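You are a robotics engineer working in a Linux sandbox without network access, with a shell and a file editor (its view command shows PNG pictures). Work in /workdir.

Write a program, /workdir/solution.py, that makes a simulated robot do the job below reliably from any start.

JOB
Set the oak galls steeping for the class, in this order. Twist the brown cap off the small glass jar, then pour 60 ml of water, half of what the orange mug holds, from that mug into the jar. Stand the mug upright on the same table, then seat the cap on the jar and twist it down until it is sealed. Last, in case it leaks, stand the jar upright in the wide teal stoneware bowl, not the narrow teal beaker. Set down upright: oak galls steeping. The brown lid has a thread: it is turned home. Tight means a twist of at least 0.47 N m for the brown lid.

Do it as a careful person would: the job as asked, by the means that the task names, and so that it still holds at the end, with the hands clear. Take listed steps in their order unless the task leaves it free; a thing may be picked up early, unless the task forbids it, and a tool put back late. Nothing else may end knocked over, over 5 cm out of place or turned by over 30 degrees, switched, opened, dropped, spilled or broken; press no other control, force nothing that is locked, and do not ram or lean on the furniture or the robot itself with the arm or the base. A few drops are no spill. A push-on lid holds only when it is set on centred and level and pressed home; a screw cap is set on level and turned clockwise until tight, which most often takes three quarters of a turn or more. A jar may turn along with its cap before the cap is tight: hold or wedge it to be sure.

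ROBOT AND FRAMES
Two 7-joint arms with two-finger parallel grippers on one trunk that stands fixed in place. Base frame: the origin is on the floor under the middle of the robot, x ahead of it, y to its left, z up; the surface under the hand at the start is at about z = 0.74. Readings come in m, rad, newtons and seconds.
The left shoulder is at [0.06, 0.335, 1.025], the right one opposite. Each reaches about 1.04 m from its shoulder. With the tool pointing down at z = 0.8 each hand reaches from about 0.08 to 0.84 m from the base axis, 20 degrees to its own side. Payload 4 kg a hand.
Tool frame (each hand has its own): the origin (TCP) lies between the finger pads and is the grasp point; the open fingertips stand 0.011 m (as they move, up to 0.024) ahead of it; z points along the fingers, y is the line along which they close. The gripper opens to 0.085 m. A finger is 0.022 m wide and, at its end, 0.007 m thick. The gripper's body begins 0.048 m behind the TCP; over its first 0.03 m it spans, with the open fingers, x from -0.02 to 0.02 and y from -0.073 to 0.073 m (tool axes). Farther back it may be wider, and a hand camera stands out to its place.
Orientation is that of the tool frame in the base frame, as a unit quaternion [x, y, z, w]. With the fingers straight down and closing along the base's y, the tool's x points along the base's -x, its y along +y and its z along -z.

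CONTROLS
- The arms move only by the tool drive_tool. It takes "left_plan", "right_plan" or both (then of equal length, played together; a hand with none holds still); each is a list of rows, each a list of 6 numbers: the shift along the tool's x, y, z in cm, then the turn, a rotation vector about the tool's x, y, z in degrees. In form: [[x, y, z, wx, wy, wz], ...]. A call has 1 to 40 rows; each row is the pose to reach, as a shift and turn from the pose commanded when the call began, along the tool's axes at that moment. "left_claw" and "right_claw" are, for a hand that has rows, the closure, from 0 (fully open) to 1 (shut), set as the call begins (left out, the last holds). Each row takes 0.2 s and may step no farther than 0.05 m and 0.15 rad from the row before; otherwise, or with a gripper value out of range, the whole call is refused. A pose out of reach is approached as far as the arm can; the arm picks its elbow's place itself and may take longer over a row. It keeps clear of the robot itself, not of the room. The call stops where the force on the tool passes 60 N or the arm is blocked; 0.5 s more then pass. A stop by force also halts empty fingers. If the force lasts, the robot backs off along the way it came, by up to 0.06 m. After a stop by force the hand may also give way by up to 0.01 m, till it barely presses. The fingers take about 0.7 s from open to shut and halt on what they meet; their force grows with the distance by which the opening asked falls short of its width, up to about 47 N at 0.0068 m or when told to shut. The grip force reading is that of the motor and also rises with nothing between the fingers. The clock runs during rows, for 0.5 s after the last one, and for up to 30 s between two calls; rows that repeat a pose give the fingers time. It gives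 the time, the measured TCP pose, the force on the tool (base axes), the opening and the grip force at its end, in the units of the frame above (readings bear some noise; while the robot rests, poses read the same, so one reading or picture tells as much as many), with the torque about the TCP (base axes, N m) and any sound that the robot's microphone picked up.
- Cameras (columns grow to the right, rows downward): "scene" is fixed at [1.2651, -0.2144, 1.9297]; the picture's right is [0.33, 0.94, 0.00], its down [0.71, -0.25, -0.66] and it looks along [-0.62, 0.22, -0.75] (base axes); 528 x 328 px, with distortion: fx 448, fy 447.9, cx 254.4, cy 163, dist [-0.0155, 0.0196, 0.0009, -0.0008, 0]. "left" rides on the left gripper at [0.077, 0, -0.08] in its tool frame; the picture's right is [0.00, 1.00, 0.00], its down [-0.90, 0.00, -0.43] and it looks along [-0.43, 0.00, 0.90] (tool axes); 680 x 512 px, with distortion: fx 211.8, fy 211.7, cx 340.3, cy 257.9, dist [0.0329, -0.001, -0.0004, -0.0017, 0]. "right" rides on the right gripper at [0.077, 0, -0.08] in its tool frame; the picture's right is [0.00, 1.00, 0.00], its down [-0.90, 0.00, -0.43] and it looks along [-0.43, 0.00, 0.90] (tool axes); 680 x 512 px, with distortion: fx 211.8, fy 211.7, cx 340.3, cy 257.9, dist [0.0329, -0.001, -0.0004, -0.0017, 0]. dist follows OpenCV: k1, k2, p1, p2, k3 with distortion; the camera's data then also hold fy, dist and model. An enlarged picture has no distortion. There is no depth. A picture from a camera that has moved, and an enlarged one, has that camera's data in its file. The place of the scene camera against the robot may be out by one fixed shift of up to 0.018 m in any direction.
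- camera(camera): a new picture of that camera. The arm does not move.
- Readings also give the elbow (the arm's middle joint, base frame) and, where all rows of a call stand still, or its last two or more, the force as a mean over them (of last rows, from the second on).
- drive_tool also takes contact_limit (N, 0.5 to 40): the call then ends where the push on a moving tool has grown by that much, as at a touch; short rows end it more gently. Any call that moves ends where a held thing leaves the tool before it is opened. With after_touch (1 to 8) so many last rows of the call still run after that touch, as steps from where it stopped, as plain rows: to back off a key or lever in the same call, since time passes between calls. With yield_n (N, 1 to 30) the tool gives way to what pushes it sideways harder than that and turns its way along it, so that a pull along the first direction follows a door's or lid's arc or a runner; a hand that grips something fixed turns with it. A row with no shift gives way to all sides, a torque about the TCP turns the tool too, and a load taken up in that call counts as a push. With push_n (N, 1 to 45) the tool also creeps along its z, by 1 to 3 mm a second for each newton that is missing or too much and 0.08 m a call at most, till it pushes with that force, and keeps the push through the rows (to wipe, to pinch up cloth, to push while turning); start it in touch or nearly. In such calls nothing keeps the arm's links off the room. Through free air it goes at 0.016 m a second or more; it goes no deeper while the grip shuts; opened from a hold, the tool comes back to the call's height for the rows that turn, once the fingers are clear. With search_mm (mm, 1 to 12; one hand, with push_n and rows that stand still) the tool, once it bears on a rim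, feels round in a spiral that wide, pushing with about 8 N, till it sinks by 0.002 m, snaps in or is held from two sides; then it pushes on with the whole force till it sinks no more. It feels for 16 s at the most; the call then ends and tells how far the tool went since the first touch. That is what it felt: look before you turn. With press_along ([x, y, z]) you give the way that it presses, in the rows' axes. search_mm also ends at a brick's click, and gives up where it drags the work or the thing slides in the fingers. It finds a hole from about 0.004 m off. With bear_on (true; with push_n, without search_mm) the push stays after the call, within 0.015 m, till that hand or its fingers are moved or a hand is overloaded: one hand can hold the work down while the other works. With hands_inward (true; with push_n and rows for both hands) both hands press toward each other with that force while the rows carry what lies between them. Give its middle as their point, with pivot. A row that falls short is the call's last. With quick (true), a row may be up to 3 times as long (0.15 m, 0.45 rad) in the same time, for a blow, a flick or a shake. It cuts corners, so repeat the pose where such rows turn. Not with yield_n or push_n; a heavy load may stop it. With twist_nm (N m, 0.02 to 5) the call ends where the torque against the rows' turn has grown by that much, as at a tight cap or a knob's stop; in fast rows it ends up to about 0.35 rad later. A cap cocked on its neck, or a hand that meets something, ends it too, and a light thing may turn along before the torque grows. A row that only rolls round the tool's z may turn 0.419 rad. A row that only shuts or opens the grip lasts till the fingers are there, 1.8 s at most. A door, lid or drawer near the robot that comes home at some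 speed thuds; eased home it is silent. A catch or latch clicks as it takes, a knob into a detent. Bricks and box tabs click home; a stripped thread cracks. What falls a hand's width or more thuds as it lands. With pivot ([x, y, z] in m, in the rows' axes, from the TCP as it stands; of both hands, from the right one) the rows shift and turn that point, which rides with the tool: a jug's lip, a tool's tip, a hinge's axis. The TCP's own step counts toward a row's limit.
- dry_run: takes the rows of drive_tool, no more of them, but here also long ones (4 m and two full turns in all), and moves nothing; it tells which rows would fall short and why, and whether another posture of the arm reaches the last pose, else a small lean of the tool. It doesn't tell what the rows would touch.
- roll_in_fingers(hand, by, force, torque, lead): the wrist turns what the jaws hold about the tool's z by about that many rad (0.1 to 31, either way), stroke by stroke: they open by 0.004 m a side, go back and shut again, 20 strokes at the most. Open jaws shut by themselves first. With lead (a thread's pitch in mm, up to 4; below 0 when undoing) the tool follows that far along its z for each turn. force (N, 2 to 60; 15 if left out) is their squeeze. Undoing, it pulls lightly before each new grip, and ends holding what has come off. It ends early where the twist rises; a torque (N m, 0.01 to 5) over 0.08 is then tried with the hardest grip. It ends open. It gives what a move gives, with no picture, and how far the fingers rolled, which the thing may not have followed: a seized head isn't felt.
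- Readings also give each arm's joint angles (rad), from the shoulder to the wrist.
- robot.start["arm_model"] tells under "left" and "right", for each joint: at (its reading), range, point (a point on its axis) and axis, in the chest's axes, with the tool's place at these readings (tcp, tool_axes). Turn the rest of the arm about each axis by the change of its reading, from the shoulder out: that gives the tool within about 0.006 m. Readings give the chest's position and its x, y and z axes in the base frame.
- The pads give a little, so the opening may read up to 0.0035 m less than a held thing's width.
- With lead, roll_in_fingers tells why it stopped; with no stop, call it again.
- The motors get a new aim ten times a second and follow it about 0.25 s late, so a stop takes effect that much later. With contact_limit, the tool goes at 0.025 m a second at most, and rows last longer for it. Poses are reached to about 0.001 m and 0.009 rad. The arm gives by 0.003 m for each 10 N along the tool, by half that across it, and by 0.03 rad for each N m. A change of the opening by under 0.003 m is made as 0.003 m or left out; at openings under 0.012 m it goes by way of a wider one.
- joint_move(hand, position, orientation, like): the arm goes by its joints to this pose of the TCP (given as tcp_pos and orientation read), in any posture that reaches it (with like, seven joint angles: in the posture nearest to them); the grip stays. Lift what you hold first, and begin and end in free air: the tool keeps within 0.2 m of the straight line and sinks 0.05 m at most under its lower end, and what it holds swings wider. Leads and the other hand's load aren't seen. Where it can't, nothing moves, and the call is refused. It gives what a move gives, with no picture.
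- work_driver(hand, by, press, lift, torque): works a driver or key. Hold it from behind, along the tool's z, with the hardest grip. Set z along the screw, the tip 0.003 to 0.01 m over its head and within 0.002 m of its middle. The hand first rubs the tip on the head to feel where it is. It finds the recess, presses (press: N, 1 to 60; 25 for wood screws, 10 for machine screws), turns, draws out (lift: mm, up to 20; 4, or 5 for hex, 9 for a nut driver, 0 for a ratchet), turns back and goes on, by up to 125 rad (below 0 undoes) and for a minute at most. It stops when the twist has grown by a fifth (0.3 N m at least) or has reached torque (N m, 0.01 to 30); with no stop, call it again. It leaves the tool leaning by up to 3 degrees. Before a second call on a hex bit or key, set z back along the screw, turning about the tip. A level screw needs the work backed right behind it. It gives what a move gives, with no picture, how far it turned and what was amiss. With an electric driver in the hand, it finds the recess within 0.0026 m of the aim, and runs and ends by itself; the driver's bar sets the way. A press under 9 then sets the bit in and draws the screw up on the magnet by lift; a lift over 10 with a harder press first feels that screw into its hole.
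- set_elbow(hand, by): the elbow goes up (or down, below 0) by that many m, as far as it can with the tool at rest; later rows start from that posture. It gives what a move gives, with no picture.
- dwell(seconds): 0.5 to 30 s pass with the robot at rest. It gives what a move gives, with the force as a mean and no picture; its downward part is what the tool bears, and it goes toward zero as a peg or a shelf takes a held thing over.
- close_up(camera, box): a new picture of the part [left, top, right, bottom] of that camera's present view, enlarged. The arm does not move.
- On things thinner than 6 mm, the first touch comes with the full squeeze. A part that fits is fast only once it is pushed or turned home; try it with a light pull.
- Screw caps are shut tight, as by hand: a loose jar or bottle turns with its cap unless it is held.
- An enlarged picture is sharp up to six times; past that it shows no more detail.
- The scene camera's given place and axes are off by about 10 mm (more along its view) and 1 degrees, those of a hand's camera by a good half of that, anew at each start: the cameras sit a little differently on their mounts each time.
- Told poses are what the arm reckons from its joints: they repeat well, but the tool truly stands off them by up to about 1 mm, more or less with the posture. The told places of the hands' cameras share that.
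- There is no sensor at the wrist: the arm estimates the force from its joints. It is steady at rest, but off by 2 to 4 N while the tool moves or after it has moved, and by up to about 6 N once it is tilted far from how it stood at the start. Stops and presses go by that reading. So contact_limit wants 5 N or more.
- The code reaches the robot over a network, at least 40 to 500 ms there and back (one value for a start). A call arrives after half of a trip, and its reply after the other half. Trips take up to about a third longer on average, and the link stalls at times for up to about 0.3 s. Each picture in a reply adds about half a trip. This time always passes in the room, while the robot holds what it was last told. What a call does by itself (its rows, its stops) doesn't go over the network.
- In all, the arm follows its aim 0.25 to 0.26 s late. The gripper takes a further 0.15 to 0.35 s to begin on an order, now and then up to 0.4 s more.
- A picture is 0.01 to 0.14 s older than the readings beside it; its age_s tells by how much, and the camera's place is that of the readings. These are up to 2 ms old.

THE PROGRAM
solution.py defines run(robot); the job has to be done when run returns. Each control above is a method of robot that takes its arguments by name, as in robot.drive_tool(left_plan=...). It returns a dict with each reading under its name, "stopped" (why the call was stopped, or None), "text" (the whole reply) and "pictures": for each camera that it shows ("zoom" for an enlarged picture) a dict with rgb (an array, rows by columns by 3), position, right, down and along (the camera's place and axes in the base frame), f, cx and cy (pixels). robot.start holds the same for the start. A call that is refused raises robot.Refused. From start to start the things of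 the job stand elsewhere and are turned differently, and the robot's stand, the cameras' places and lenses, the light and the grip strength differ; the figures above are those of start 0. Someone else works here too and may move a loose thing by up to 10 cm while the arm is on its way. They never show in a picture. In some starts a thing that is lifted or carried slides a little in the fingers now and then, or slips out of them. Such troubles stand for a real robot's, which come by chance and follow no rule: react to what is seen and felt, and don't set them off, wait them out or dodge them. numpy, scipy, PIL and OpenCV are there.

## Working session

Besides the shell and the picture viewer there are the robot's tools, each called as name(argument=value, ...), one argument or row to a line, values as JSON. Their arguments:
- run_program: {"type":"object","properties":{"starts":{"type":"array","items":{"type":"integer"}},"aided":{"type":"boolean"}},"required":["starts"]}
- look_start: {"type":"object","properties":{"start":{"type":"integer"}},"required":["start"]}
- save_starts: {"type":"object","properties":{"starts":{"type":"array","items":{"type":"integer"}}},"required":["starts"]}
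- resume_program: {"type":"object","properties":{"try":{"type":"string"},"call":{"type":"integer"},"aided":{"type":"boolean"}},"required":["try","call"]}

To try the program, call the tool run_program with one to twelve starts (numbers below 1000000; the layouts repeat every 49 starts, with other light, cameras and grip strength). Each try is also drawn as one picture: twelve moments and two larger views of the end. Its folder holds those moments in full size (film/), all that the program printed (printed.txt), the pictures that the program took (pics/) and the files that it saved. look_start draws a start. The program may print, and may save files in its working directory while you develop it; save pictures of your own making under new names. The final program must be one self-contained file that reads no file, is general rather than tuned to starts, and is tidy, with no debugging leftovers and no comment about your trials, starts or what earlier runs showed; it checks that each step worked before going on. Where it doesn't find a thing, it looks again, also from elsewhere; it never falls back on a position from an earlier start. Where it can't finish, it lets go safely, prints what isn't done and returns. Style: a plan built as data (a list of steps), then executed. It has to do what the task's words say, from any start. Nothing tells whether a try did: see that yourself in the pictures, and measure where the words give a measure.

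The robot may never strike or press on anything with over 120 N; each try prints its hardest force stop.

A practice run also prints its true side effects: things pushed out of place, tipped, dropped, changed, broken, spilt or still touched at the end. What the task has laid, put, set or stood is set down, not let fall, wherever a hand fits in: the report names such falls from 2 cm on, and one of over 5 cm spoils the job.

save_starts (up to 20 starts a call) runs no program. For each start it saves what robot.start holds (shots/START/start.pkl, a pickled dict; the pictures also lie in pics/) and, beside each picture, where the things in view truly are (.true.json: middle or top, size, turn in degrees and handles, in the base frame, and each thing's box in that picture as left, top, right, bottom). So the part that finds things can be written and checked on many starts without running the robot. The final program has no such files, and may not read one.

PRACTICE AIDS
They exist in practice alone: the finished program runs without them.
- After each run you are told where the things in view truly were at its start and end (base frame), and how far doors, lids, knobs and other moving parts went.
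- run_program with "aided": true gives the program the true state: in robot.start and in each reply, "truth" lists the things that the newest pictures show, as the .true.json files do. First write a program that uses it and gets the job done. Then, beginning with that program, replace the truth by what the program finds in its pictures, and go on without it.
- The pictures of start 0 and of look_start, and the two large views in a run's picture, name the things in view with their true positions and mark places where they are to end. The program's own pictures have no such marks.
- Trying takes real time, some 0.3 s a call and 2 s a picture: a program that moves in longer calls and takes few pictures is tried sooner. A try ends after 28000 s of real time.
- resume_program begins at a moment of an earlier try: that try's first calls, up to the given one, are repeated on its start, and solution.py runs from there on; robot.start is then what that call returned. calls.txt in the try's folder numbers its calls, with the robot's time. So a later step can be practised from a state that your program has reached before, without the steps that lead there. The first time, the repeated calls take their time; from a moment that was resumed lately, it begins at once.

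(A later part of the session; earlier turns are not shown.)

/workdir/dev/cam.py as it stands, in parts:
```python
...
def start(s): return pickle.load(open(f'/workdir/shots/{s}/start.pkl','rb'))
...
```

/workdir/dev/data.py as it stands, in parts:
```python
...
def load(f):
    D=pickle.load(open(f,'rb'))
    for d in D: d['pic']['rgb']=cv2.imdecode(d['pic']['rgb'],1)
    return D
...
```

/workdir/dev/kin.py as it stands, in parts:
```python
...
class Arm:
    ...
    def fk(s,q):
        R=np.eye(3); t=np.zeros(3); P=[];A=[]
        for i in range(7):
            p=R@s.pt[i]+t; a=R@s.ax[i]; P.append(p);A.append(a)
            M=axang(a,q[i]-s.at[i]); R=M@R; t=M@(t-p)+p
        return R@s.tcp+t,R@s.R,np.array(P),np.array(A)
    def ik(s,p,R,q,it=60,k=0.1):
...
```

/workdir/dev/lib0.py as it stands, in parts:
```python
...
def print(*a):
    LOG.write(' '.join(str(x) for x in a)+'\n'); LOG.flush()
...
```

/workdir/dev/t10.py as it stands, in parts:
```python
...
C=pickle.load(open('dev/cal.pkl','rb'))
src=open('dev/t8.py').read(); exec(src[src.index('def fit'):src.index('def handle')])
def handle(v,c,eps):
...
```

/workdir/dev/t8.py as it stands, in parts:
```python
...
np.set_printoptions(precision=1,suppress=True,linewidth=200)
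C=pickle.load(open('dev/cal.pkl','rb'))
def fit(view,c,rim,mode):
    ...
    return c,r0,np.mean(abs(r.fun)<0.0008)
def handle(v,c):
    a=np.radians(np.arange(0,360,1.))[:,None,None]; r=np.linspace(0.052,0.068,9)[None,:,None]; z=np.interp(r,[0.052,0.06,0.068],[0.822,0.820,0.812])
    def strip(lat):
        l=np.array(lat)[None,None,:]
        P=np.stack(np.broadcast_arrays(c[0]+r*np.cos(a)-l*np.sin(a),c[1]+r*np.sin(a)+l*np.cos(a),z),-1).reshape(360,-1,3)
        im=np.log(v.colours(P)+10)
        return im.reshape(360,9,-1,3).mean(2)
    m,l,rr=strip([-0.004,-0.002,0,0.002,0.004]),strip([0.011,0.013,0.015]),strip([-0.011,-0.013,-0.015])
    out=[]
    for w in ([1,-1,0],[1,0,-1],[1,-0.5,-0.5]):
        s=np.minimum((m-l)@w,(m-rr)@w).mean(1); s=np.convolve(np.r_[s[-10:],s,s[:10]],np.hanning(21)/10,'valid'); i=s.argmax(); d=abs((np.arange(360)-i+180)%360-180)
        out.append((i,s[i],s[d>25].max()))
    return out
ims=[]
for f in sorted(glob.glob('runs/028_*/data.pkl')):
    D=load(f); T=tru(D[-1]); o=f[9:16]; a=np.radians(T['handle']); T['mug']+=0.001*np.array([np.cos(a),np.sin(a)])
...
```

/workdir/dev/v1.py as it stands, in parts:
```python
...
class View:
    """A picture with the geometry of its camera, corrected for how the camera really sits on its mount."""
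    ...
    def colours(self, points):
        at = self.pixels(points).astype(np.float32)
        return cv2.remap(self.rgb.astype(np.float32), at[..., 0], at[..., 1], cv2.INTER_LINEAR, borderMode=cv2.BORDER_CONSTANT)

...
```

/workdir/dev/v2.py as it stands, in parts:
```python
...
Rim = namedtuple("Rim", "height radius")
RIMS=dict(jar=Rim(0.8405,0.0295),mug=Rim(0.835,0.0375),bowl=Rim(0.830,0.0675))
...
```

```bash
cd /workdir/dev; cat > k4.py <<'E'
from kin import *
from cam import start
np.set_printoptions(precision=3,suppress=True,linewidth=200)
def R(yaw,lean,tip=0): return Rot.from_euler('ZXY',[yaw,tip,180+lean],degrees=True).as_matrix()
W=[]
for s in range(60):
    st=start(s)
    for h,sg in (('left',1),('right',-1)):
        a=Arm(st,h); q0=np.array(st[h+'_joint angles'])
        q1,e,P=a.ik(np.array([0.40,0.36*sg,1.05]),R(130*sg,0),[0,0.35,0,1.4,0,1.4,sg*(np.pi-np.radians(130))],60,0)
        T=[];
        for t in np.linspace(0,1,30):
            x,Q,P,A=a.fk(q0+(q1-q0)*t); T.append(np.r_[x,x+Q@[0.11,0,-0.1],np.degrees(np.arccos(-Q[2,2]))])
        T=np.array(T); W.append([T[:,0].max(),T[:,3].max(),(T[:,1]*sg).min()-T[0,1]*sg,(T[:,1]*sg).max(),T[:,2].min(),T[:,6].max()])
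    if s<4: print(q1,a.pt[1],st['chest position'],st['chest axes'])
W=np.array(W); print(W.min(0),W.max(0))
print({tuple(np.round(Arm(start(s),'left').pt[1],3)) for s in range(60)})
print(start(0)['arm_model']['left'].keys(), start(0)['arm_model']['left']['point'])
E
python k4.py
```

```text
[-0.301  0.1   -0.231  1.745  0.024  1.3    0.937] [ 0.059 -0.335  1.025] [0.0001, -0.0001, 1.0248] [[1.0, -0.0004, 0.0], [0.0004, 1.0, 0.0], [0.0, 0.0, 1.0]]
[-0.3    0.1   -0.231  1.745  0.024  1.299  0.936] [ 0.058 -0.335  1.025] [0.0, -0.0001, 1.0249] [[1.0, -0.0004, 0.0], [0.0004, 1.0, 0.0], [0.0, 0.0, 1.0]]
[-0.3    0.1   -0.231  1.745  0.024  1.299  0.937] [ 0.064 -0.326  1.025] [-0.0, -0.0001, 1.0249] [[1.0, -0.0004, 0.0], [0.0004, 1.0, 0.0], [0.0, 0.0, 1.0]]
[-0.3    0.101 -0.232  1.745  0.024  1.299  0.936] [ 0.057 -0.334  1.025] [0.0001, -0.0, 1.025] [[1.0, -0.0004, 0.0], [0.0004, 1.0, 0.0], [0.0, 0.0, 1.0]]
[ 0.4    0.471 -0.067  0.36   1.034    nan] [0.487 0.526 0.    0.427 1.05    nan]
{(np.float64(0.063), np.float64(0.334), np.float64(1.025)), (np.float64(0.064), np.float64(0.327), np.float64(1.025)), (np.float64(0.065), np.float64(0.333), np.float64(1.025)), (np.float64(0.057), np.float64(0.334), np.float64(1.025)), (np.float64(0.058), np.float64(0.335), np.float64(1.025)), (np.float64(0.063), np.float64(0.335), np.float64(1.025)), (np.float64(0.061), np.float64(0.335), np.float64(1.025)), (np.float64(0.064), np.float64(0.326), np.float64(1.025)), (np.float64(0.059), np.float64(0.335), np.float64(1.025)), (np.float64(0.06), np.float64(0.336), np.float64(1.025)), (np.float64(0.055), np.float64(0.333), np.float64(1.025)), (np.float64(0.062), np.float64(0.335), np.float64(1.024)), (np.float64(0.06), np.float64(0.335), np.float64(1.025)), (np.float64(0.056), np.float64(0.334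), np.float64(1.025)), (np.float64(0.057), np.float64(0.335), np.float64(1.025)), (np.float64(0.062), np.float64(0.335), np.float64(1.025))}
dict_keys(['at', 'range', 'point', 'axis', 'slides', 'tcp', 'tool_axes']) [[0.06, 0.33, -0.1284], [0.0597, 0.3354, 0.0], [0.0866, 0.3433, 0.2086], [0.1117, 0.339, 0.4175], [0.3038, 0.2598, 0.4348], [0.4025, 0.2224, 0.4434], [0.4023, 0.2223, 0.2759]]/workdir/dev/k4.py:13: RuntimeWarning: invalid value encountered in arccos
  x,Q,P,A=a.fk(q0+(q1-q0)*t); T.append(np.r_[x,x+Q@[0.11,0,-0.1],np.degrees(np.arccos(-Q[2,2]))])
```

```bash
cd /workdir; cat > dev/t11.py <<'E'
import sys,time; sys.path.insert(0,'dev')
from v4 import *; from data import *
from scipy.ndimage import gaussian_filter1d as gf
np.set_printoptions(precision=1,suppress=True,linewidth=200)
C=pickle.load(open('dev/cal.pkl','rb'))
src=open('dev/t8.py').read(); exec(src[src.index('def fit'):src.index('def handle')])
def level(v,c,r):
    u=c-v.origin[:2]; a=np.arctan2(u[1],u[0])+np.radians(np.arange(-40,41,1.)); z=np.arange(0.81,0.738,-0.00025)
    W=np.stack(np.broadcast_arrays(c[0]+r*np.cos(a)[None],c[1]+r*np.sin(a)[None],z[:,None]),-1)
    w=np.log(v.colours(W)+10).mean(1)@[1,-0.5,-0.5]; d=-gf(w,3,order=1)*4
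    i=d.argmax(); return (z[i]-0.74)*1000,d[i]*100,d[abs(z-z[i])>0.005].max()*100
for f in sorted(glob.glob('runs/028_*/data.pkl')):
    D=load(f); T=tru(D[-1]); o=f[9:16]; a=np.radians(T['handle']); T['mug']+=0.001*np.array([np.cos(a),np.sin(a)])
    d=D[-1]; v=View(d['pic'],C[f,'left'])
    c,r0,q=fit(v,T['mug'],RIMS['mug'],[1,0,-1])
    c2,r2,q2=fit(v,c,Rim(0.8335,0.034),[1,1,1])
    print(o,'%.1f'%(r0*1000),np.array(level(v,c,0.035)),np.array(level(v,c,0.035*r0/0.0384)),(c2-c)*1000,'%.1f %.2f'%(r2*1000,q2))
E
time python dev/t11.py
```

```text
start1/ 39.5 [39.5  5.4  0.6] [37.8  5.2  0.6] [-0.5  0.5] 36.1 0.78
start11 38.4 [38.5  7.2  0.3] [38.8  7.2  0.3] [0.2 0.3] 36.3 0.97
start12 38.6 [38.3  6.1  0.3] [37.8  6.   0.3] [0.6 0.2] 36.3 0.89
start17 38.4 [38.   6.3  0.5] [38.   6.3  0.5] [0.4 0.2] 36.0 0.93
start21 38.2 [38.   6.1  0.5] [38.5  6.1  0.5] [ 1.5 -5.3] 30.7 0.68
start31 38.3 [38.3  4.7  0.5] [38.5  4.7  0.5] [-0.1  0.1] 36.2 0.90
start33 38.5 [38.5  6.8  0.5] [38.3  6.8  0.5] [ 0.8 -4.7] 31.7 0.66
start38 38.1 [38.3  7.3  0.8] [38.8  7.4  0.8] [-1.3 -5.2] 31.2 0.64
start42 38.4 [38.3  7.6  1. ] [38.5  7.6  1. ] [-4.4 -2.9] 31.4 0.66
start44 38.2 [38.3  6.4  0.6] [38.5  6.4  0.6] [0.3 0.2] 36.0 0.90
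start45 38.7 [38.3  6.8  1. ] [38.   6.8  1. ] [0.4 0.2] 36.4 0.98
start48 38.6 [38.5  6.7  0.8] [38.   6.7  0.8] [-2.7 -3.9] 31.8 0.57
real	0m2.230s
user	0m2.132s
sys	0m0.140s
```

Create /workdir/dev/main.py:
```python
"""Set the oak galls steeping: uncap the jar, pour 60 ml from the mug into it, seal it and stand it in the bowl.

The right hand works the cap and carries the jar. The left hand holds the jar against the twist and works the mug.
Everything is found with the hand cameras. Lengths are in metres, angles in degrees and volumes in millilitres.
"""
import itertools
from collections import namedtuple
from contextlib import contextmanager

import cv2
import numpy as np
from numpy.linalg import norm
from scipy.ndimage import gaussian_filter1d
from scipy.optimize import brentq, least_squares
from scipy.spatial.transform import Rotation

# ---------------------------------------------------------------- The job and its things

DOSE = 60
DOSE_TOLERANCE = 6
SEALING_TORQUE = 0.8        # N m; the job asks for 0.47 at least
THREAD_PITCH = 0.003

# A thing is known by a level circle on it, its rim. `edge` is the colour change across that rim, if it has one.
# `reach` is how far it sticks out from its axis; `sweep` is the same with the hand that carries it.
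Thing = namedtuple("Thing", "name rim_z rim_radius edge reach sweep grip_z width")
CAPPED_JAR = Thing("jar", 0.8405, 0.0293, None, 0.035, 0.055, 0.8485, 0.059)
OPEN_JAR = Thing("jar", 0.8225, 0.030, None, 0.035, 0.085, 0.800, 0.069)
MUG = Thing("mug", 0.835, 0.0384, (1, 0, -1), 0.078, 0.085, 0.810, 0.0775)
BOWL = Thing("bowl", 0.830, 0.0675, None, 0.070, None, None, None)

TABLE_Z = 0.74
JAR_MOUTH_Z = 0.838
BOWL_FLOOR = 0.007
MUG_BORE = 0.0355
MUG_FLOOR_Z = 0.7468

WORK_AREA = np.array([[0.30, -0.33], [0.49, 0.30]])     # the clear strip of table in front of the robot
CLUTTER_CORNER = np.array([0.60, -0.10])                # easel and yarn stand beyond it and to its left
JAR_STATION = np.array([0.46, 0.05])
MUG_STATION = np.array([0.315, 0.10])
HANDLE_HEADING = 150

SHOULDER = np.array([0.06, 0.335, 1.025])
HOVER = 0.11                # a hand waits and looks from this far above its grip
SAFE_Z = 0.92               # an empty hand clears all things of the job from here up


class Setback(Exception):
    """A step did not go as planned and may be tried again."""


def heading(degrees):
    return np.stack([np.cos(np.radians(degrees)), np.sin(np.radians(degrees))], -1)


def bearing(vector):
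    return np.degrees(np.arctan2(vector[1], vector[0]))


def wrap(degrees, period=360):
    return (degrees + period / 2) % period - period / 2


def at_height(xy, z):
    """Points from level positions and heights that broadcast against each other."""
    return np.stack(np.broadcast_arrays(xy[..., 0], xy[..., 1], z), -1)


def grid(low, high, step):
    return np.stack(np.meshgrid(np.arange(low[0], high[0], step), np.arange(low[1], high[1], step), indexing="ij"), -1)


# ---------------------------------------------------------------- Seeing

class View:
    """A picture with the geometry of its camera, corrected for how the camera really sits on its mount."""

    def __init__(self, picture, mount_error=np.zeros(6)):
        axes = np.array([picture["right"], picture["down"], picture["along"]]).T
        self.rgb = picture["rgb"].astype(np.float32)
        self.origin = picture["position"] + axes @ mount_error[:3]
        self.axes = axes @ Rotation.from_rotvec(mount_error[3:]).as_matrix()
        self.focal = np.array([picture["f"], picture.get("fy", picture["f"])])
        self.centre = np.array([picture["cx"], picture["cy"]])
        self.distortion = picture.get("dist", np.zeros(5))

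    def pixels(self, points):
        local = (points - self.origin) @ self.axes
        x, y = np.moveaxis(np.clip(local[..., :2] / np.maximum(local[..., 2:], 1e-3), -2.5, 2.5), -1, 0)
        k1, k2, p1, p2, k3 = self.distortion
        r2 = x * x + y * y
        gain = 1 + r2 * (k1 + r2 * (k2 + r2 * k3))
        bent = x * gain + 2 * p1 * x * y + p2 * (r2 + 2 * x * x), y * gain + p1 * (r2 + 2 * y * y) + 2 * p2 * x * y
        return np.stack(bent, -1) * self.focal + self.centre

    def colours(self, points):
        """The colours seen at an array of points; black outside the picture."""
        where = self.pixels(points).astype(np.float32).reshape(len(points), -1, 2)
        return cv2.remap(self.rgb, where, None, cv2.INTER_LINEAR).reshape(points.shape)

    def tones(self, points):
        """Colours on a scale on which the grain is about even from dark to bright."""
        return np.sqrt(self.colours(points) + 4)


def landmarks(view):
    """Features of the picture as if seen from straight above: their rays in the camera's axes, and signatures."""
    step = 0.0015
    points = at_height(grid(view.origin - 0.6, view.origin + 0.6, step), TABLE_Z)
    image = cv2.cvtColor(view.colours(points), cv2.COLOR_RGB2GRAY)
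    inside = cv2.erode(np.uint8(image > 0), np.ones((15, 15)))
    sift = cv2.SIFT_create(4000, contrastThreshold=0.01, enable_precise_upscale=True)
    keys, signatures = sift.detectAndCompute(np.uint8(image), inside)
    rays = (points[0, 0] + step * np.array([(key.pt[1], key.pt[0], 0) for key in keys]) - view.origin) @ view.axes
    return rays / norm(rays, axis=1, keepdims=True), np.sqrt(signatures)


def calibrate(pictures):
    """The shift and turn of a hand camera on its mount with which the rays to the same landmarks meet."""
    views = [View(picture) for picture in pictures]
    rays, signatures = zip(*map(landmarks, views))
    matches = [(i, j, rays[i][best.queryIdx], rays[j][best.trainIdx])
               for i, j in itertools.combinations(range(len(views)), 2)
               for best, second in cv2.BFMatcher().knnMatch(signatures[i], signatures[j], k=2)
               if best.distance < 0.85 * second.distance]
    first, second, ray_a, ray_b = map(np.array, zip(*matches))
    off_the_hand = norm(ray_a - ray_b, axis=1) > 0.03
    told_origins, told_axes = np.array([view.origin for view in views]), np.array([view.axes for view in views])

    def meet(error):
        """By what angle the two rays of each match miss each other, and at what height they come closest."""
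        origins, axes = told_origins + told_axes @ error[:3], told_axes @ Rotation.from_rotvec(error[3:]).as_matrix()
        a, b = np.einsum("nij,nj->ni", axes[first], ray_a), np.einsum("nij,nj->ni", axes[second], ray_b)
        base, normal = origins[second] - origins[first], np.cross(a, b)
        miss = (normal * base).sum(1) / np.hypot(norm(np.cross(base, a), axis=1), norm(np.cross(base, b), axis=1))
        distance = (np.cross(base, b) * normal).sum(1) / (normal * normal).sum(1)
        return miss, origins[first, 2] + distance * a[:, 2]

    error, usual = np.zeros(6), np.array([0.01, 0.01, 0.02, 0.02, 0.02, 0.02])
    for noise in (0.02, 0.008, 0.003, 0.0015, 0.0015):
        miss, height = meet(error)
        good = off_the_hand & (abs(miss) < 4 * noise) & (height > -0.3) & (height < 1.0)
        error = least_squares(lambda e: np.r_[meet(e)[0][good] / noise, e / usual], error,
                              x_scale=usual, loss="cauchy").x
    if good.sum() < 100:
        raise Setback("the pictures have too little in common to calibrate a camera")
    return error


def rim_evidence(view, thing, places, step):
    """For each place of a grid, how well the edges around it line up to the thing's rim: about 1 at best."""
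    colours = view.colours(at_height(places, thing.rim_z))
    seen = cv2.erode(np.uint8(colours.max(-1) > 0), np.ones((9, 9)))
    gx, gy = np.gradient(cv2.GaussianBlur(np.sqrt(colours + 4), (0, 0), 0.8), axis=(0, 1))
    weight = seen / (cv2.GaussianBlur((gx * gx + gy * gy).sum(-1), (0, 0), 1.0) + 0.02)
    size = int(thing.rim_radius / step) + 5
    x, y = np.mgrid[-size:size + 1, -size:size + 1]
    ring = np.exp(-0.5 * ((np.hypot(x, y) - thing.rim_radius / step) / 0.9) ** 2)
    ring, twice = ring / ring.sum(), 2 * np.arctan2(y, x)
    return (cv2.filter2D((gx * gx - gy * gy).sum(-1) * weight, -1, ring * np.cos(twice))
            + cv2.filter2D(2 * (gx * gy).sum(-1) * weight, -1, ring * np.sin(twice)))


def best_place(evidence, places, taken):
    """The place with the most evidence, away from those taken by other things; None if none is convincing."""
    for other in taken:
        evidence = np.where(norm(places - other, axis=-1) < 0.06, 0, evidence)
    best = np.unravel_index(evidence.argmax(), evidence.shape)
    return places[best] if evidence[best] > 0.4 else None


def spot(views, thing, taken):
    """Where on the table several wide views agree that the thing stands."""
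    places = grid((0.15, -0.55), (0.88, 0.50), 0.002)
    evidence = [cv2.dilate(rim_evidence(view, thing, places, 0.002), np.ones((3, 3))) for view in views]
    agreed = np.sort(evidence, 0)[-max(2, len(views) // 3):].mean(0)
    return best_place(cv2.GaussianBlur(agreed, (0, 0), 1), places, taken)


def fit_rim(view, thing, centre):
    """The centre and the apparent radius of the rim, from the sharpest edge along each of its spokes."""
    spokes, radius = heading(np.arange(0, 360, 3)), thing.rim_radius
    for band in (0.004, 0.0025, 0.002):
        radii = radius + np.arange(-band - 0.001, band + 0.001, 0.0001)
        tones = view.tones(at_height(centre + spokes[:, None] * radii[:, None], thing.rim_z))
        change = np.gradient(cv2.GaussianBlur(tones, (0, 0), sigmaX=3, sigmaY=0.7), axis=1)[:, 10:-10]
        strength = norm(change, axis=-1) if thing.edge is None else change @ thing.edge
        edge = centre + spokes * radii[10 + strength.argmax(1), None]
        *centre, radius = least_squares(lambda c: norm(edge - c[:2], axis=1) - c[2], np.r_[centre, radius],
                                        x_scale=0.001, loss="cauchy", f_scale=0.0005).x
    return np.array(centre), radius


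def locate(view, thing, near, taken):
    """The exact place of the thing in a close view; None if it is not there."""
    places = grid(near - 0.15, near + 0.15, 0.001)
    rough = best_place(rim_evidence(view, thing, places, 0.001), places, taken)
    return None if rough is None else fit_rim(view, thing, rough)[0]


def handle_heading(views, centre):
    """The way the mug's handle points: where a warm-coloured strap with two parallel edges leaves the mug."""
    ways = np.arange(360)[:, None, None]
    out, across = np.arange(0.051, 0.0705, 0.001)[:, None], np.arange(-0.009, 0.0091, 0.0005)
    top = np.interp(out, [0.048, 0.058, 0.065, 0.070], [0.818, 0.816, 0.810, 0.800])
    points = at_height(centre + heading(ways) * out[..., None] + heading(ways + 90) * across[:, None], top)
    scores = []
    for view in views:
        tones = view.tones(points)
        sideways, lengthways = tones[:, 1:, 4:] - tones[:, 1:, :-4], 2 * np.diff(tones, axis=1)[:, :, 2:-2]
        size = np.sqrt((sideways ** 2 + lengthways ** 2).sum(-1, keepdims=True))
        line = norm((sideways / (size + 1)).mean(1), axis=-1)
        red, green, blue = np.median(tones[:, :, 10:-10], axis=(1, 2)).T
        scores.append(np.minimum(line[:, :6].max(1), line[:, -6:].max(1)) * (red > 1.1 * blue) * (green > 1.04 * blue))
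    return float(gaussian_filter1d(np.sort(scores, 0)[-3:].mean(0), 2, mode="wrap").argmax())


def water_in_mug(view, centre):
    """The volume in the mug, from the height at which its warm-toned far wall gives way to grey water."""
    centre, radius = fit_rim(view, MUG, centre)
    far_wall = heading(bearing(centre - view.origin[:2]) + np.arange(-40, 41)) * MUG_BORE * radius / MUG.rim_radius
    heights = np.arange(0.82, MUG_FLOOR_Z, -0.0001)
    warmth = np.log(view.colours(at_height(centre + far_wall, heights[:, None])) + 10).mean(1) @ (1, -0.5, -0.5)
    level = heights[gaussian_filter1d(warmth, 8, order=1).argmin()]
    return 1e6 * np.pi * MUG_BORE ** 2 * (level - MUG_FLOOR_Z)


# ---------------------------------------------------------------- Poses and planning
# A pose is [x, y, z, yaw, lean, tip]. With all angles 0 the fingers point down and close along y. Yaw turns the hand
# about the vertical and counts whole turns, lean swings it about the closing line, and tip rolls it sideways.

def pose(xy, z, yaw, lean=0, tip=0):
    return np.array([*xy, z, yaw, lean, tip], float)


def turn_of(stance):
    return Rotation.from_euler("ZXY", [stance[3], stance[5], 180 + stance[4]], degrees=True)


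def raised(stance, by):
    return stance + [0, 0, by, 0, 0, 0]


def backed(stance, by):
    return stance - np.r_[turn_of(stance).apply([0, 0, by]), 0, 0, 0]


def between(start, goal, step=0.04, turn=7):
    """Evenly spaced poses that lead from the start to the goal."""
    count = max(1, norm((goal - start)[:3]) / step, abs((goal - start)[3:]).sum() / turn)
    return list(np.linspace(start, goal, int(np.ceil(count)) + 1)[1:])


def in_reach(side, stance):
    """Whether the arm on that side (1 left, -1 right) takes the pose with some play in its elbow and wrist."""
    wrist = backed(stance, 0.31)[:3] - SHOULDER * (1, side, 1)
    return 0.255 < norm(wrist) < 0.71 and 25 < side * (stance[3] - bearing(wrist)) < 335


def crowding(stance, others):
    """A cost for how near the fingers, knuckles and camera come to the clutter and to other things."""
    outline = [(0, 0.055, 0), (0, -0.055, 0), (0, 0.08, -0.04), (0, -0.08, -0.04), (0.1, 0.04, -0.1), (0.1, -0.04, -0.1)]
    points = stance[:3] + turn_of(stance).apply(outline)
    depths = [(points[:, :2] - CLUTTER_CORNER).min(1) + 0.06]
    depths += [(reach + 0.02 - norm(points[:, :2] - place, axis=1)) * (points[:, 2] < 0.86) for place, reach in others]
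    return ((np.maximum(depths, 0) / 0.05) ** 2).sum()


def route(start, goal, sweep, others):
    """The corners of the shortest way along the table that keeps clear of the other things; None if there is none."""
    entry = np.clip(start, *WORK_AREA)
    ways = [[start, entry, via, goal] for via in [(entry + goal) / 2, *grid(*WORK_AREA, 0.02).reshape(-1, 2)]]
    for way in sorted(ways, key=lambda way: norm(np.diff(way, axis=0), axis=1).sum()):
        points = np.concatenate(np.linspace(way[:-1], way[1:], 20))
        if all(norm(points - place, axis=1).min() > min(sweep + reach, norm(start - place), norm(goal - place)) - 0.002
               for place, reach in others):
            return way
    return None


def tilt_that_keeps(volume):
    """The tilt at which the mug holds just that volume."""
    x = np.linspace(-MUG_BORE, MUG_BORE, 400)
    strips = 2 * np.sqrt(MUG_BORE ** 2 - x ** 2) * (x[1] - x[0])

    def surplus(tilt):
        depths = MUG.rim_z - MUG_FLOOR_Z - (MUG_BORE - x) * np.tan(np.radians(tilt))
        return 1e6 * strips @ np.maximum(depths, 0) - volume

    return brentq(surplus, 0, 89)


def pouring_pose(grip, mug, jar, tilt):
    """The pose that tilts the gripped mug with its lip over the jar's mouth, as low as the hand clears the jar."""
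    forward = heading(grip[3] - 90)
    lip_in_hand = turn_of(grip).inv().apply(at_height(mug + MUG.rim_radius * forward, MUG.rim_z) - grip[:3])
    lip = at_height(jar - 0.006 * forward,
                    JAR_MOUTH_Z + np.interp(tilt, [0, 30, 45, 60, 74], [0.115, 0.095, 0.062, 0.037, 0.030]))
    stance = np.r_[lip, grip[3:5], tilt]
    stance[:3] -= turn_of(stance).apply(lip_in_hand)
    return stance


# ---------------------------------------------------------------- Moving

class Arm:
    """One arm with its gripper and camera. `pose` is the pose last commanded."""

    def __init__(self, robot, name, readings):
        self.robot, self.name, self.readings = robot, name, readings
        self.side = 1 if name == "left" else -1
        self.home = pose((0.40, 0.36 * self.side), 1.05, 130 * self.side)
        self.pose = np.zeros(6)
        self.pose = self.measured()
        self.mount_error = np.zeros(6)
        self.load = None
        self.lens = View(robot.start["pictures"][name])
        self.lens.origin = turn_of(self.pose).inv().apply(self.lens.origin - self.pose[:3])
        self.lens.axes = turn_of(self.pose).inv().as_matrix() @ self.lens.axes

    def call(self, control, **arguments):
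        reply = getattr(self.robot, control)(**arguments)
        self.readings.update(reply)
        return reply

    def reading(self, name):
        return np.array(self.readings[f"{self.name}_{name}"])

    def measured(self):
        yaw, tip, lean = Rotation.from_quat(self.reading("orientation")).as_euler("ZXY", degrees=True)
        return np.r_[self.reading("tcp_pos"), self.pose[3] + wrap(yaw - self.pose[3]), wrap(lean - 180), tip]

    def unwind(self):
        """Goes home with the elbow up and the wrist in the middle of its range, whatever the posture was."""
        posture = [0, 0.35, 0, 1.4, 0, 1.4, self.side * np.pi - np.radians(self.home[3])]
        self.call("joint_move", hand=self.name, position=self.home[:3].tolist(),
                  orientation=turn_of(self.home).as_quat().tolist(), like=posture)
        self.pose = self.home
        self.pose = self.measured()

    def play(self, poses, **options):
        """Drives through the poses; returns whether the arm got to their end without a stop."""
        for first in range(0, len(poses), 40):
            chunk, back = poses[first:first + 40], turn_of(self.pose).inv()
            rows = [[*100 * back.apply(p[:3] - self.pose[:3]), *(back * turn_of(p)).as_rotvec(degrees=True)]
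                    for p in chunk]
            reply = self.call("drive_tool", **{f"{self.name}_plan": np.array(rows).tolist()}, **options)
            self.pose = chunk[len(chunk) // 2 if reply["stopped"] else -1]
            error = self.measured() - self.pose
            if reply["stopped"] or norm(error[:3]) > 0.008 or norm(error[3:]) > 4:
                self.pose = self.measured()
                return False
        return True

    def follow(self, poses, **options):
        if not self.play(poses, **options):
            raise Setback(f"the {self.name} arm stopped short ({self.readings['stopped'] or 'out of reach'})")

    def move(self, goal, step=0.04, turn=7):
        self.follow(between(self.pose, goal, step, turn))

    def feel(self, goal, step=0.005):
        """Moves slowly until the hand meets something; returns how far from the goal it ended."""
        self.play(between(self.pose, goal, step), contact_limit=8)
        return norm((self.pose - goal)[:3])

    def approach(self, goal):
        """Moves to the goal through what should be free air, and withdraws if it is not."""
        start = self.pose
        if self.feel(goal) > 0.002:
            self.move(start, step=0.015)
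            raise Setback(f"something is in the way of the {self.name} hand")

    def travel(self, goal):
        """Goes to a pose above the table by way of the free air over the work area."""
        self.pose = self.pose if norm((self.measured() - self.pose)[:3]) < 0.0015 else self.measured()
        stops = [raised(self.pose, max(0, SAFE_Z - self.pose[2])), goal]
        if norm((goal - self.pose)[:2]) > 0.05 or abs(goal[3] - self.pose[3]) > 30:
            stops[1:1] = [np.r_[min(stop[0], 0.47), stop[1:]] for stop in stops]
        poses = [p for a, b in zip([self.pose, *stops], stops) if norm(b - a) > 1e-4
                 for p in between(a, b, step=0.02 if self.load else 0.04)]
        self.follow(poses)

    def open_to(self, opening):
        claw = float(np.clip((0.0855 - opening) / 0.087, 0, 1))
        self.play([self.pose] * 2, **{f"{self.name}_claw": claw})

    def grip(self, thing):
        """Closes on the thing with full force, but only so far that the fingers would not shut without it."""
        self.open_to(thing.width - 0.012)
        self.load = thing
        self.check_load()

    def holds(self, thing):
        return self.load is thing and abs(self.reading("grip_width") - thing.width) < 0.003

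    def check_load(self):
        if not self.holds(self.load):
            raise Setback(f"the {self.name} hand has no proper hold on the {self.load.name}")

    def release(self):
        self.open_to(0.0855)
        self.load = None

    def twist(self, to_yaw, turn, **options):
        """Turns the hand about the vertical and follows the cap's thread; returns whether it got there."""
        change = to_yaw - self.pose[3]
        goal = self.pose + [0, 0, THREAD_PITCH * change / 360, change, 0, 0]
        return self.play(between(self.pose, goal, turn=turn), **options)

    def regrip_cap(self, yaw):
        self.open_to(CAPPED_JAR.width + 0.013)
        self.move(pose(self.pose[:2], self.pose[2], yaw), turn=20)
        self.grip(CAPPED_JAR)

    def scan(self, offset):
        """Wide pictures of this arm's side of the table from several places and angles."""
        pictures = []
        for x, y, z, yaw, lean in [(0.46, 0.27, 1.05, 30, -20), (0.38, 0.14, 1.08, 15, 0), (0.42, 0.12, 1.00, 100, 20),
                                   (0.43, 0.10, 1.04, 190, -10), (0.42, 0.27, 1.00, 280, 15)]:
            lean = self.pose[4] if self.load else lean
            self.travel(pose((x - offset, (y + offset) * self.side), z + offset, (yaw + 10) * self.side, lean))
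            pictures.append(self.call("camera", camera=self.name)["pictures"][self.name])
        self.travel(self.home + [0, 0, 0, 0, self.pose[4] if self.load else 0, 0])
        return pictures

    def close_up(self, thing, place):
        """An enlarged view of the thing's rim and its surroundings."""
        outline = at_height(place + (thing.rim_radius + 0.055) * heading(np.arange(0, 360, 30)), thing.rim_z)
        pixels = self.lens.pixels(turn_of(self.pose).inv().apply(outline - self.pose[:3]))
        box = np.clip([pixels.min(0), pixels.max(0)], 0, self.lens.rgb.shape[1::-1]).astype(int)
        picture = self.call("close_up", camera=self.name, box=box.ravel().tolist())["pictures"]["zoom"]
        return View(picture, self.mount_error)


# ---------------------------------------------------------------- The steps

class Job:
    """The steps of the job, and what is known about the table so far."""

    def __init__(self, robot):
        readings = dict(robot.start)
        self.left, self.right = Arm(robot, "left", readings), Arm(robot, "right", readings)
        self.offsets = itertools.cycle([0, 0, 0.03, 0.05])
        self.place = {}
        self.jar = CAPPED_JAR
        self.handle = None
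        self.cap_seat = None
        self.water = None
        self.water_at_first = None

    # Looking

    def others(self, thing):
        return [(self.place[other.name], other.reach) for other in (MUG, BOWL, self.jar)
                if other.name != thing.name and other.name in self.place]

    def find(self, thing, views):
        place = spot(views, thing, [place for place, _ in self.others(thing)])
        if place is None:
            raise Setback(f"the {thing.name} is not to be seen")
        self.place[thing.name] = place
        if thing is MUG:
            self.handle = handle_heading(views, place)

    def glance(self, arm, thing):
        """Measures the thing from where the hand is; returns its place (None if it is not there) and the view."""
        view = arm.close_up(thing, self.place[thing.name])
        return locate(view, thing, self.place[thing.name], [place for place, _ in self.others(thing)]), view

    def confirm(self, arm, thing):
        found, _ = self.glance(arm, thing)
        if found is None or norm(found - self.place[thing.name]) > 0.006:
            self.inspection_due = True
            raise Setback(f"the {thing.name} is no longer where it was")

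    def inspect(self, arm, thing, viewpoint):
        """Measures the thing from viewpoint(), which follows its place, until two looks agree."""
        for _ in range(4):
            arm.travel(viewpoint())
            found, view = self.glance(arm, thing)
            if found is None:
                self.find(thing, [View(picture, arm.mount_error) for picture in arm.scan(next(self.offsets))])
                continue
            agreed = norm(found - self.place[thing.name]) < 0.008
            self.place[thing.name] = found
            if thing is MUG:
                expected, self.handle = self.handle, handle_heading([view], found)
                agreed &= abs(wrap(self.handle - expected)) < 10
                self.water = water_in_mug(view, found)
            if agreed:
                return
        raise Setback(f"the looks at the {thing.name} do not agree")

    def survey(self):
        self.place, views = {}, []
        for arm in (self.left, self.right):
            arm.unwind()
        for arm in (self.left, self.right):
            pictures = arm.scan(next(self.offsets))
            arm.mount_error = calibrate(pictures)
            views += [View(picture, arm.mount_error) for picture in pictures]
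        for thing in (MUG, BOWL, self.jar):
            self.find(thing, views)

    # Carrying

    def make_way_for(self, arm):
        other = self.left if arm is self.right else self.right
        other.travel(other.home)

    def stances(self, arm, thing, goal):
        """The best poses to take the thing from above and to set it down at the goal; the mug turns to its heading."""
        start, others = self.place[thing.name], self.others(thing)
        if thing is MUG:
            turn = wrap(HANDLE_HEADING - self.handle)
            turns = [turn, turn - np.copysign(360, turn)]
        else:
            turns = range(-90, 91, 30)
        options = []
        for yaw, lean, turn in itertools.product(arm.side * np.arange(-30, 400, 10), (0, -20, 20), turns):
            pick, put = pose(start, thing.grip_z, yaw, lean), pose(goal, thing.grip_z, yaw + turn, lean)
            askew = abs(wrap(yaw - self.handle, 180)) if thing is MUG else 0
            if askew <= 40 and all(in_reach(arm.side, raised(p, by)) for p in (pick, put) for by in (0, HOVER)):
                effort = abs(turn) / 500 + abs(lean) / 50 + askew / 200 + abs(yaw - arm.pose[3]) / 500
                options.append((crowding(pick, others) + crowding(put, others) + effort, pick, put))
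        if not options:
            raise Setback(f"the {arm.name} arm cannot reach the {thing.name} or its goal")
        return min(options, key=lambda option: option[0])[1:]

    @contextmanager
    def carrying(self, arm, thing, goal):
        """Takes the thing from above and lets it go afterwards; after a setback it is first set down safely."""
        self.make_way_for(arm)
        self.inspect(arm, thing, lambda: raised(self.stances(arm, thing, goal)[0], HOVER))
        turn = wrap(HANDLE_HEADING - self.handle)
        pick = pose(self.place[thing.name], thing.grip_z, *arm.pose[3:5])
        put = self.stances(arm, thing, goal)[1]
        put[4] = pick[4]
        if thing is MUG:
            put[3] += wrap(pick[3] + turn - put[3])
        arm.approach(pick)
        try:
            arm.grip(thing)
            yield pick, put
        except Setback:
            if arm.holds(thing) and arm.pose[2] > pick[2] + 0.02:
                arm.travel(raised(pick, HOVER))
            if arm.holds(thing):
                arm.feel(raised(arm.pose, pick[2] - arm.pose[2]))
            raise
        finally:
            self.place[thing.name] = arm.pose[:2]
            arm.release()
            arm.move(raised(arm.pose, thing.grip_z + HOVER - arm.pose[2]), step=0.02)

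    def shift(self, arm, thing, goal):
        """Moves the thing to the goal: just clear of the table where there is a way, else over the other things."""
        with self.carrying(arm, thing, goal) as (pick, put):
            way = route(pick[:2], goal, thing.sweep, self.others(thing))
            if way is None:
                arm.move(raised(pick, HOVER), step=0.015)
                arm.check_load()
                arm.travel(raised(put, HOVER))
            else:
                yaws = np.interp([0, 0, 0.5, 1], [0, 1], [pick[3], put[3]])
                stops = [pose(xy, pick[2] + 0.004, yaw, pick[4]) for xy, yaw in zip(way, yaws)]
                arm.follow([p for a, b in zip([pick, *stops], stops) for p in between(a, b, step=0.015, turn=6)])
            arm.check_load()
            if arm.feel(put) > 0.008:
                raise Setback(f"the {thing.name} met something on its way down")

    def stations(self):
        """Where jar and mug stand for the work: side by side in reach of both hands, and clear of the bowl."""
        for aside in np.arange(0, 0.15, 0.02):
            stations = np.array([JAR_STATION, MUG_STATION]) + (0, aside)
            if norm(stations - self.place["bowl"], axis=1).min() > 0.16:
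                break
        return stations

    def misplaced(self):
        """Those of mug and jar that, as far as is known, are not at their stations."""
        jar_station, mug_station = self.stations()
        mug_off = norm(self.place["mug"] - mug_station) > 0.012 or abs(wrap(self.handle - HANDLE_HEADING)) > 10
        return [MUG] * bool(mug_off) + [self.jar] * bool(norm(self.place["jar"] - jar_station) > 0.012)

    def check_arranged(self):
        for thing in self.misplaced():
            raise Setback(f"the {thing.name} is not at its station")

    def arrange(self):
        """Brings mug and jar to their stations; the jar gives way first if it blocks the mug."""
        jar_station, mug_station = self.stations()
        mug, bowl = self.place["mug"], self.place["bowl"]
        jar_arm = self.right if self.jar is CAPPED_JAR else self.left

        def lets_mug_by(jar):
            return norm(jar - mug_station) > 0.125 and route(mug, mug_station, MUG.sweep,
                                                             [(jar, self.jar.reach), (bowl, BOWL.reach)])

        if MUG in self.misplaced():
            if not lets_mug_by(self.place["jar"]):
                spots = sorted([jar_station, *grid(*WORK_AREA, 0.02).reshape(-1, 2)], key=lambda s: norm(s - jar_station))
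                free = [s for s in spots if norm(s - np.array([mug, mug_station, bowl]), axis=1).min() > 0.14]
                self.shift(jar_arm, self.jar, next(filter(lets_mug_by, free), free[0]))
            self.shift(self.left, MUG, mug_station)
            self.inspect_mug()
        if self.misplaced() == [self.jar]:
            self.shift(jar_arm, self.jar, jar_station)
        self.check_arranged()

    # Working at the stations

    def inspect_mug(self):
        self.inspect(self.left, MUG, lambda: pose(self.place["mug"], MUG.grip_z + HOVER, HANDLE_HEADING - 90))

    def inspect_jar(self, yaw):
        self.inspect(self.right, self.jar, lambda: pose(self.place["jar"], CAPPED_JAR.grip_z + HOVER, yaw))

    @contextmanager
    def beside(self, grip, gap):
        """Keeps the left hand ready, a gap behind a grip from the side, and withdraws it afterwards."""
        ready = backed(grip, gap)
        upright = pose(ready[:2], 0.96, ready[3])
        self.left.travel(upright)
        self.left.move(raised(ready, 0.12))
        try:
            self.left.approach(ready)
            yield
        finally:
            if self.left.load:
                self.left.release()
                self.left.move(pose(self.left.pose[:2], *grip[2:]), step=0.005)
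                self.left.move(ready, step=0.01)
            self.left.move(raised(ready, 0.12), step=0.03)
            self.left.move(upright)

    @contextmanager
    def jar_held(self, yaw):
        """Holds the jar's body with the left hand, while the right hand starts above it at that yaw."""
        def grip():
            return backed(pose(self.place["jar"], 0.779, 270, -60), 0.008)

        self.make_way_for(self.right)
        self.inspect_jar(yaw)
        self.check_arranged()
        self.make_way_for(self.left)
        with self.beside(grip(), 0.05):
            try:
                self.right.travel(pose(self.place["jar"], CAPPED_JAR.grip_z + HOVER, yaw))
                self.confirm(self.right, self.jar)
                self.left.approach(grip())
                self.left.grip(OPEN_JAR)
                found, _ = self.glance(self.right, self.jar)
                if found is None:
                    raise Setback("the held jar is not to be seen")
                self.place["jar"] = found
                yield
            finally:
                if self.jar is CAPPED_JAR:
                    self.right.release()
                self.right.travel(self.right.home)

    def unscrew(self):
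        """With the jar held and the right hand around the cap: twists the cap off and lifts it."""
        for _ in range(5):
            self.right.regrip_cap(-140)
            if not self.right.twist(-40, turn=7):
                raise Setback("the cap does not turn")
        seat = self.right.pose
        if self.right.feel(raised(seat, 0.03)) > 0.002:
            self.right.move(seat, step=0.005)
            raise Setback("the cap has not come free")
        self.right.check_load()
        self.jar = OPEN_JAR
        self.right.move(pose(seat[:2], CAPPED_JAR.grip_z + HOVER, seat[3]), step=0.02)
        found, _ = self.glance(self.right, OPEN_JAR)
        self.cap_seat = seat - (pose(self.place["jar"] if found is None else found, 0, 0))

    def uncap(self):
        if self.jar is OPEN_JAR:
            return
        self.arrange()
        with self.jar_held(-140):
            self.right.approach(pose(self.place["jar"], CAPPED_JAR.grip_z, -140))
            self.unscrew()

    def pour_once(self, keep):
        """Takes the mug with one finger through its handle, pours all but `keep` and stands it where it stood."""
        mug, jar, arm = self.place["mug"], self.place["jar"], self.left
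        grip = backed(pose(mug, 0.793, self.handle - 90, 75), 0.003)
        first_drop, last_drop = tilt_that_keeps(self.water), tilt_that_keeps(keep)
        brink = first_drop - 5

        def tilts(start, end, step):
            count = int(np.ceil(abs(end - start) / step)) + 1
            return [pouring_pose(grip, mug, jar, tilt) for tilt in np.linspace(start, end, count)[1:]]

        self.right.travel(pose(jar + (-0.04, -0.22), 0.98, -15))
        with self.beside(grip, 0.065):
            self.confirm(arm, MUG)
            self.confirm(self.right, OPEN_JAR)
            arm.approach(grip)
            arm.grip(MUG)
            level = grip[5] - arm.measured()[5]
            try:
                arm.move(raised(grip, 0.12), step=0.015)
                arm.check_load()
                arm.move(pouring_pose(grip, mug, jar, 0), step=0.015)
                arm.follow(tilts(0, brink, 3))
                arm.check_load()
                self.confirm(self.right, OPEN_JAR)
                last_drop += brink - arm.measured()[5] - level
                flow = tilts(brink, last_drop, 4)
                arm.follow(flow + flow[-1:] * 20 + tilts(last_drop, brink - 12, 6))
            finally:
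                if arm.pose[5] > 3:
                    arm.play(tilts(arm.pose[5], 0, 3))
                    arm.play(between(arm.pose, raised(grip, 0.12), step=0.015))
                for height in (max(0, min(0.12, arm.pose[2] - grip[2])), 0):
                    arm.feel(raised(grip, height))

    def pour(self):
        for _ in range(3):
            self.make_way_for(self.right)
            self.inspect_jar(-40)
            self.make_way_for(self.left)
            self.inspect_mug()
            if self.misplaced():
                self.arrange()
                continue
            self.water_at_first = self.water_at_first or self.water
            if self.water_at_first - self.water < DOSE - DOSE_TOLERANCE:
                self.pour_once(max(5, self.water_at_first - DOSE))
                self.inspect_mug()
            poured = self.water_at_first - self.water
            if poured >= DOSE - DOSE_TOLERANCE:
                print(f"Poured {poured:.0f} ml of {self.water_at_first:.0f} ml, by the level in the mug.")
                return
        raise Setback("the jar has not had its dose yet")

    def screw_down(self):
        """Turns the cap clockwise, stroke by stroke, until it resists; returns how far it turned."""
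        turned = 0
        for _ in range(7):
            free = self.right.twist(-140, turn=2.5, twist_nm=SEALING_TORQUE)
            turned += -40 - self.right.pose[3]
            if not free:
                return turned
            self.right.regrip_cap(-40)
        raise Setback("the cap does not get tight")

    def seal(self):
        self.arrange()
        with self.jar_held(-40):
            if self.jar is OPEN_JAR:
                self.right.check_load()
                seat = self.cap_seat + pose(self.place["jar"], 0, 0)
                self.right.move(raised(seat, 0.02), step=0.02)
                self.right.feel(raised(seat, -0.004), step=0.002)
                if self.right.pose[2] > seat[2] + 0.002:
                    raise Setback("the cap sits on the rim of the jar")
                self.jar = CAPPED_JAR
                if self.screw_down() < 150:
                    self.unscrew()
                    raise Setback("the cap jammed on its thread")
            else:
                self.right.approach(pose(self.place["jar"], CAPPED_JAR.grip_z, -40))
            for _ in range(3):
                self.right.regrip_cap(-40)
                if self.screw_down() < 45:
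                    return
            raise Setback("the cap does not stay tight")

    def stand_in_bowl(self):
        arm, floor_z = self.right, CAPPED_JAR.grip_z + BOWL_FLOOR
        if norm(self.place["jar"] - self.place["bowl"]) > 0.02:
            with self.carrying(arm, CAPPED_JAR, self.place["bowl"]) as (pick, put):
                arm.move(raised(pick, HOVER), step=0.015)
                arm.check_load()
                self.inspect(arm, BOWL, lambda: pose(self.place["bowl"], floor_z + HOVER, *put[3:5]))
                arm.check_load()
                arm.move(pose(self.place["bowl"], floor_z + HOVER, *put[3:5]))
                if arm.feel(pose(self.place["bowl"], floor_z - 0.002, *put[3:5])) > 0.008:
                    raise Setback("the jar met something on its way into the bowl")
                arm.check_load()
        found, _ = self.glance(arm, CAPPED_JAR._replace(name="bowl", rim_z=CAPPED_JAR.rim_z + BOWL_FLOOR))

    def clear_hands(self):
        for arm in (self.left, self.right):
            arm.travel(arm.home)


# ---------------------------------------------------------------- The plan

Step = namedtuple("Step", "what action tries")
PLAN = [
    Step("find the jar, the mug and the bowl", Job.survey, 3),
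    Step("set mug and jar side by side", Job.arrange, 8),
    Step("twist the cap off the jar", Job.uncap, 4),
    Step("pour 60 ml into the jar and stand the mug upright", Job.pour, 8),
    Step("seat the cap and twist it tight", Job.seal, 5),
    Step("stand the jar in the bowl", Job.stand_in_bowl, 5),
    Step("take the hands clear", Job.clear_hands, 2),
]


def succeeds(step, job, refusal):
    for _ in range(step.tries):
        try:
            step.action(job)
            return True
        except (Setback, refusal) as trouble:
            print(f"Setback in '{step.what}': {trouble}")
    return False


def run(robot):
    job = Job(robot)
    for index, step in enumerate(PLAN):
        if not succeeds(step, job, robot.Refused):
            print("Not done: " + "; ".join(step.what for step in PLAN[index:]) + ".")
            return
    print("The oak galls are steeping.")
```

```text
New file created successfully at /workdir/dev/main.py
```

```bash
cd /workdir; cat > dev/tail.py <<'E'


# ======== dev harness (not part of the final program)
import pickle as _pk, traceback as _tb, time as _time
_LOG=open('log.txt','w')
np.set_printoptions(precision=4,suppress=True,linewidth=250)
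def log(*a): _LOG.write(' '.join(str(x) for x in a)+'\n'); _LOG.flush()
_print=print
def print(*a): log('##',*a); _print(*[str(x)[:110] for x in a])
TR={}; _N=[0]; _GL=[]
def _truth(n):
    if n=='mug' and 'mug' in TR: return np.array(TR['mug']['centre'][:2])-0.018*heading(TR['mug']['yaw'])
    k={'jar':'oak gall jar','bowl':'stoneware bowl'}.get(n)
    return np.array(TR[k]['centre'][:2]) if k in TR else np.full(2,np.nan)
class _Proxy:
    def __init__(s,r): s.r=r; s.start=r.start; s.Refused=r.Refused; s.up(r.start)
    def up(s,rep):
        for t in rep.get('truth') or []: TR[t['name']]=t
    def __getattr__(s,name):
        def f(**k):
            _N[0]+=1
            rep=getattr(s.r,name)(**k); s.up(rep)
            if name in('drive_tool','joint_move'):
                h='left' if 'left_plan' in k or k.get('hand')=='left' else 'right'
                o={a:(len(b) if 'plan' in a else round(b,2) if isinstance(b,float) else b) for a,b in k.items() if a not in('position','orientation','like')}
                y,t,l=Rotation.from_quat(rep[h+'_orientation']).as_euler('ZXY',degrees=True)
                snd=[x for x in rep['text'].split('\n') if 'sound' in x or 'heard' in x or 'fall short' in x or 'fell short' in x]
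                log(f"{_N[0]} t{rep['time']:.0f}",o,rep[h+'_tcp_pos'],f"y{y:.1f} l{wrap(l-180):.1f} t{t:.1f} F{rep[h+'_contact_force']} Mz{rep[h+'_moment'][2]} w{rep[h+'_grip_width']} q{np.round(rep[h+'_joint angles'],2).tolist()}",rep['stopped'] or '',*snd)
            return rep
        return f
_bp=best_place
def best_place(evidence,places,taken):
    r=_bp(evidence,places,taken); e=evidence.copy()
    for o in taken: e[norm(places-o,axis=-1)<0.06]=0
    b=np.unravel_index(e.argmax(),e.shape); top=e[b]; e[norm(places-places[b],axis=-1)<0.015]=0
    log(f"   evidence {top:.2f} next {e.max():.2f} at {places[b]}"); return r
_loc=locate
def locate(view,thing,near,taken):
    r=_loc(view,thing,near,taken); t=_truth(thing.name)
    log(f"   LOC {_N[0]} {thing.name} z{thing.rim_z} ->",r,'err',None if r is None else np.round((r-t)*1000,1),'moved',None if r is None else np.round((r-near)*1000,1))
    _GL.append(dict(n=_N[0],thing=tuple(thing),near=near,truth=t,found=r,origin=view.origin,axes=view.axes,focal=view.focal,centre=view.centre,png=cv2.imencode('.png',np.uint8(view.rgb))[1]))
    return r
_hh=handle_heading
def handle_heading(v,c):
    r=_hh(v,c); log('   handle',r,'true',TR.get('mug',{}).get('yaw')); return r
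_wm=water_in_mug
def water_in_mug(v,c):
    r=_wm(v,c); log('   water %.1f'%r); return r
_cal=calibrate
def calibrate(p):
    r=_cal(p); log('   cal',np.round(r*1000,1)); return r
def _wrapstep(s):
    def f(job):
        log('== STEP',s.what); t=_time.process_time()
        try: s.action(job)
        finally: log('   cpu %.1f'%(_time.process_time()-t),{k:(v['centre'],v['yaw'],v['tilt']) for k,v in TR.items() if k in('mug','oak gall jar','brown lid','stoneware bowl')})
    return s._replace(action=f)
PLAN=[_wrapstep(s) for s in PLAN]
_run=run
def run(robot):
    try: _run(_Proxy(robot))
    except Exception: log(_tb.format_exc()); raise
    finally: _pk.dump(_GL,open('looks.pkl','wb'))
E
cat dev/main.py dev/tail.py > solution.py; python -c "
import sys; sys.path.insert(0,'dev'); import main as m
print([round(m.tilt_that_keeps(v),1) for v in (120,60,50)])"
```

```text
[59.8, 71.0, 73.2]
```

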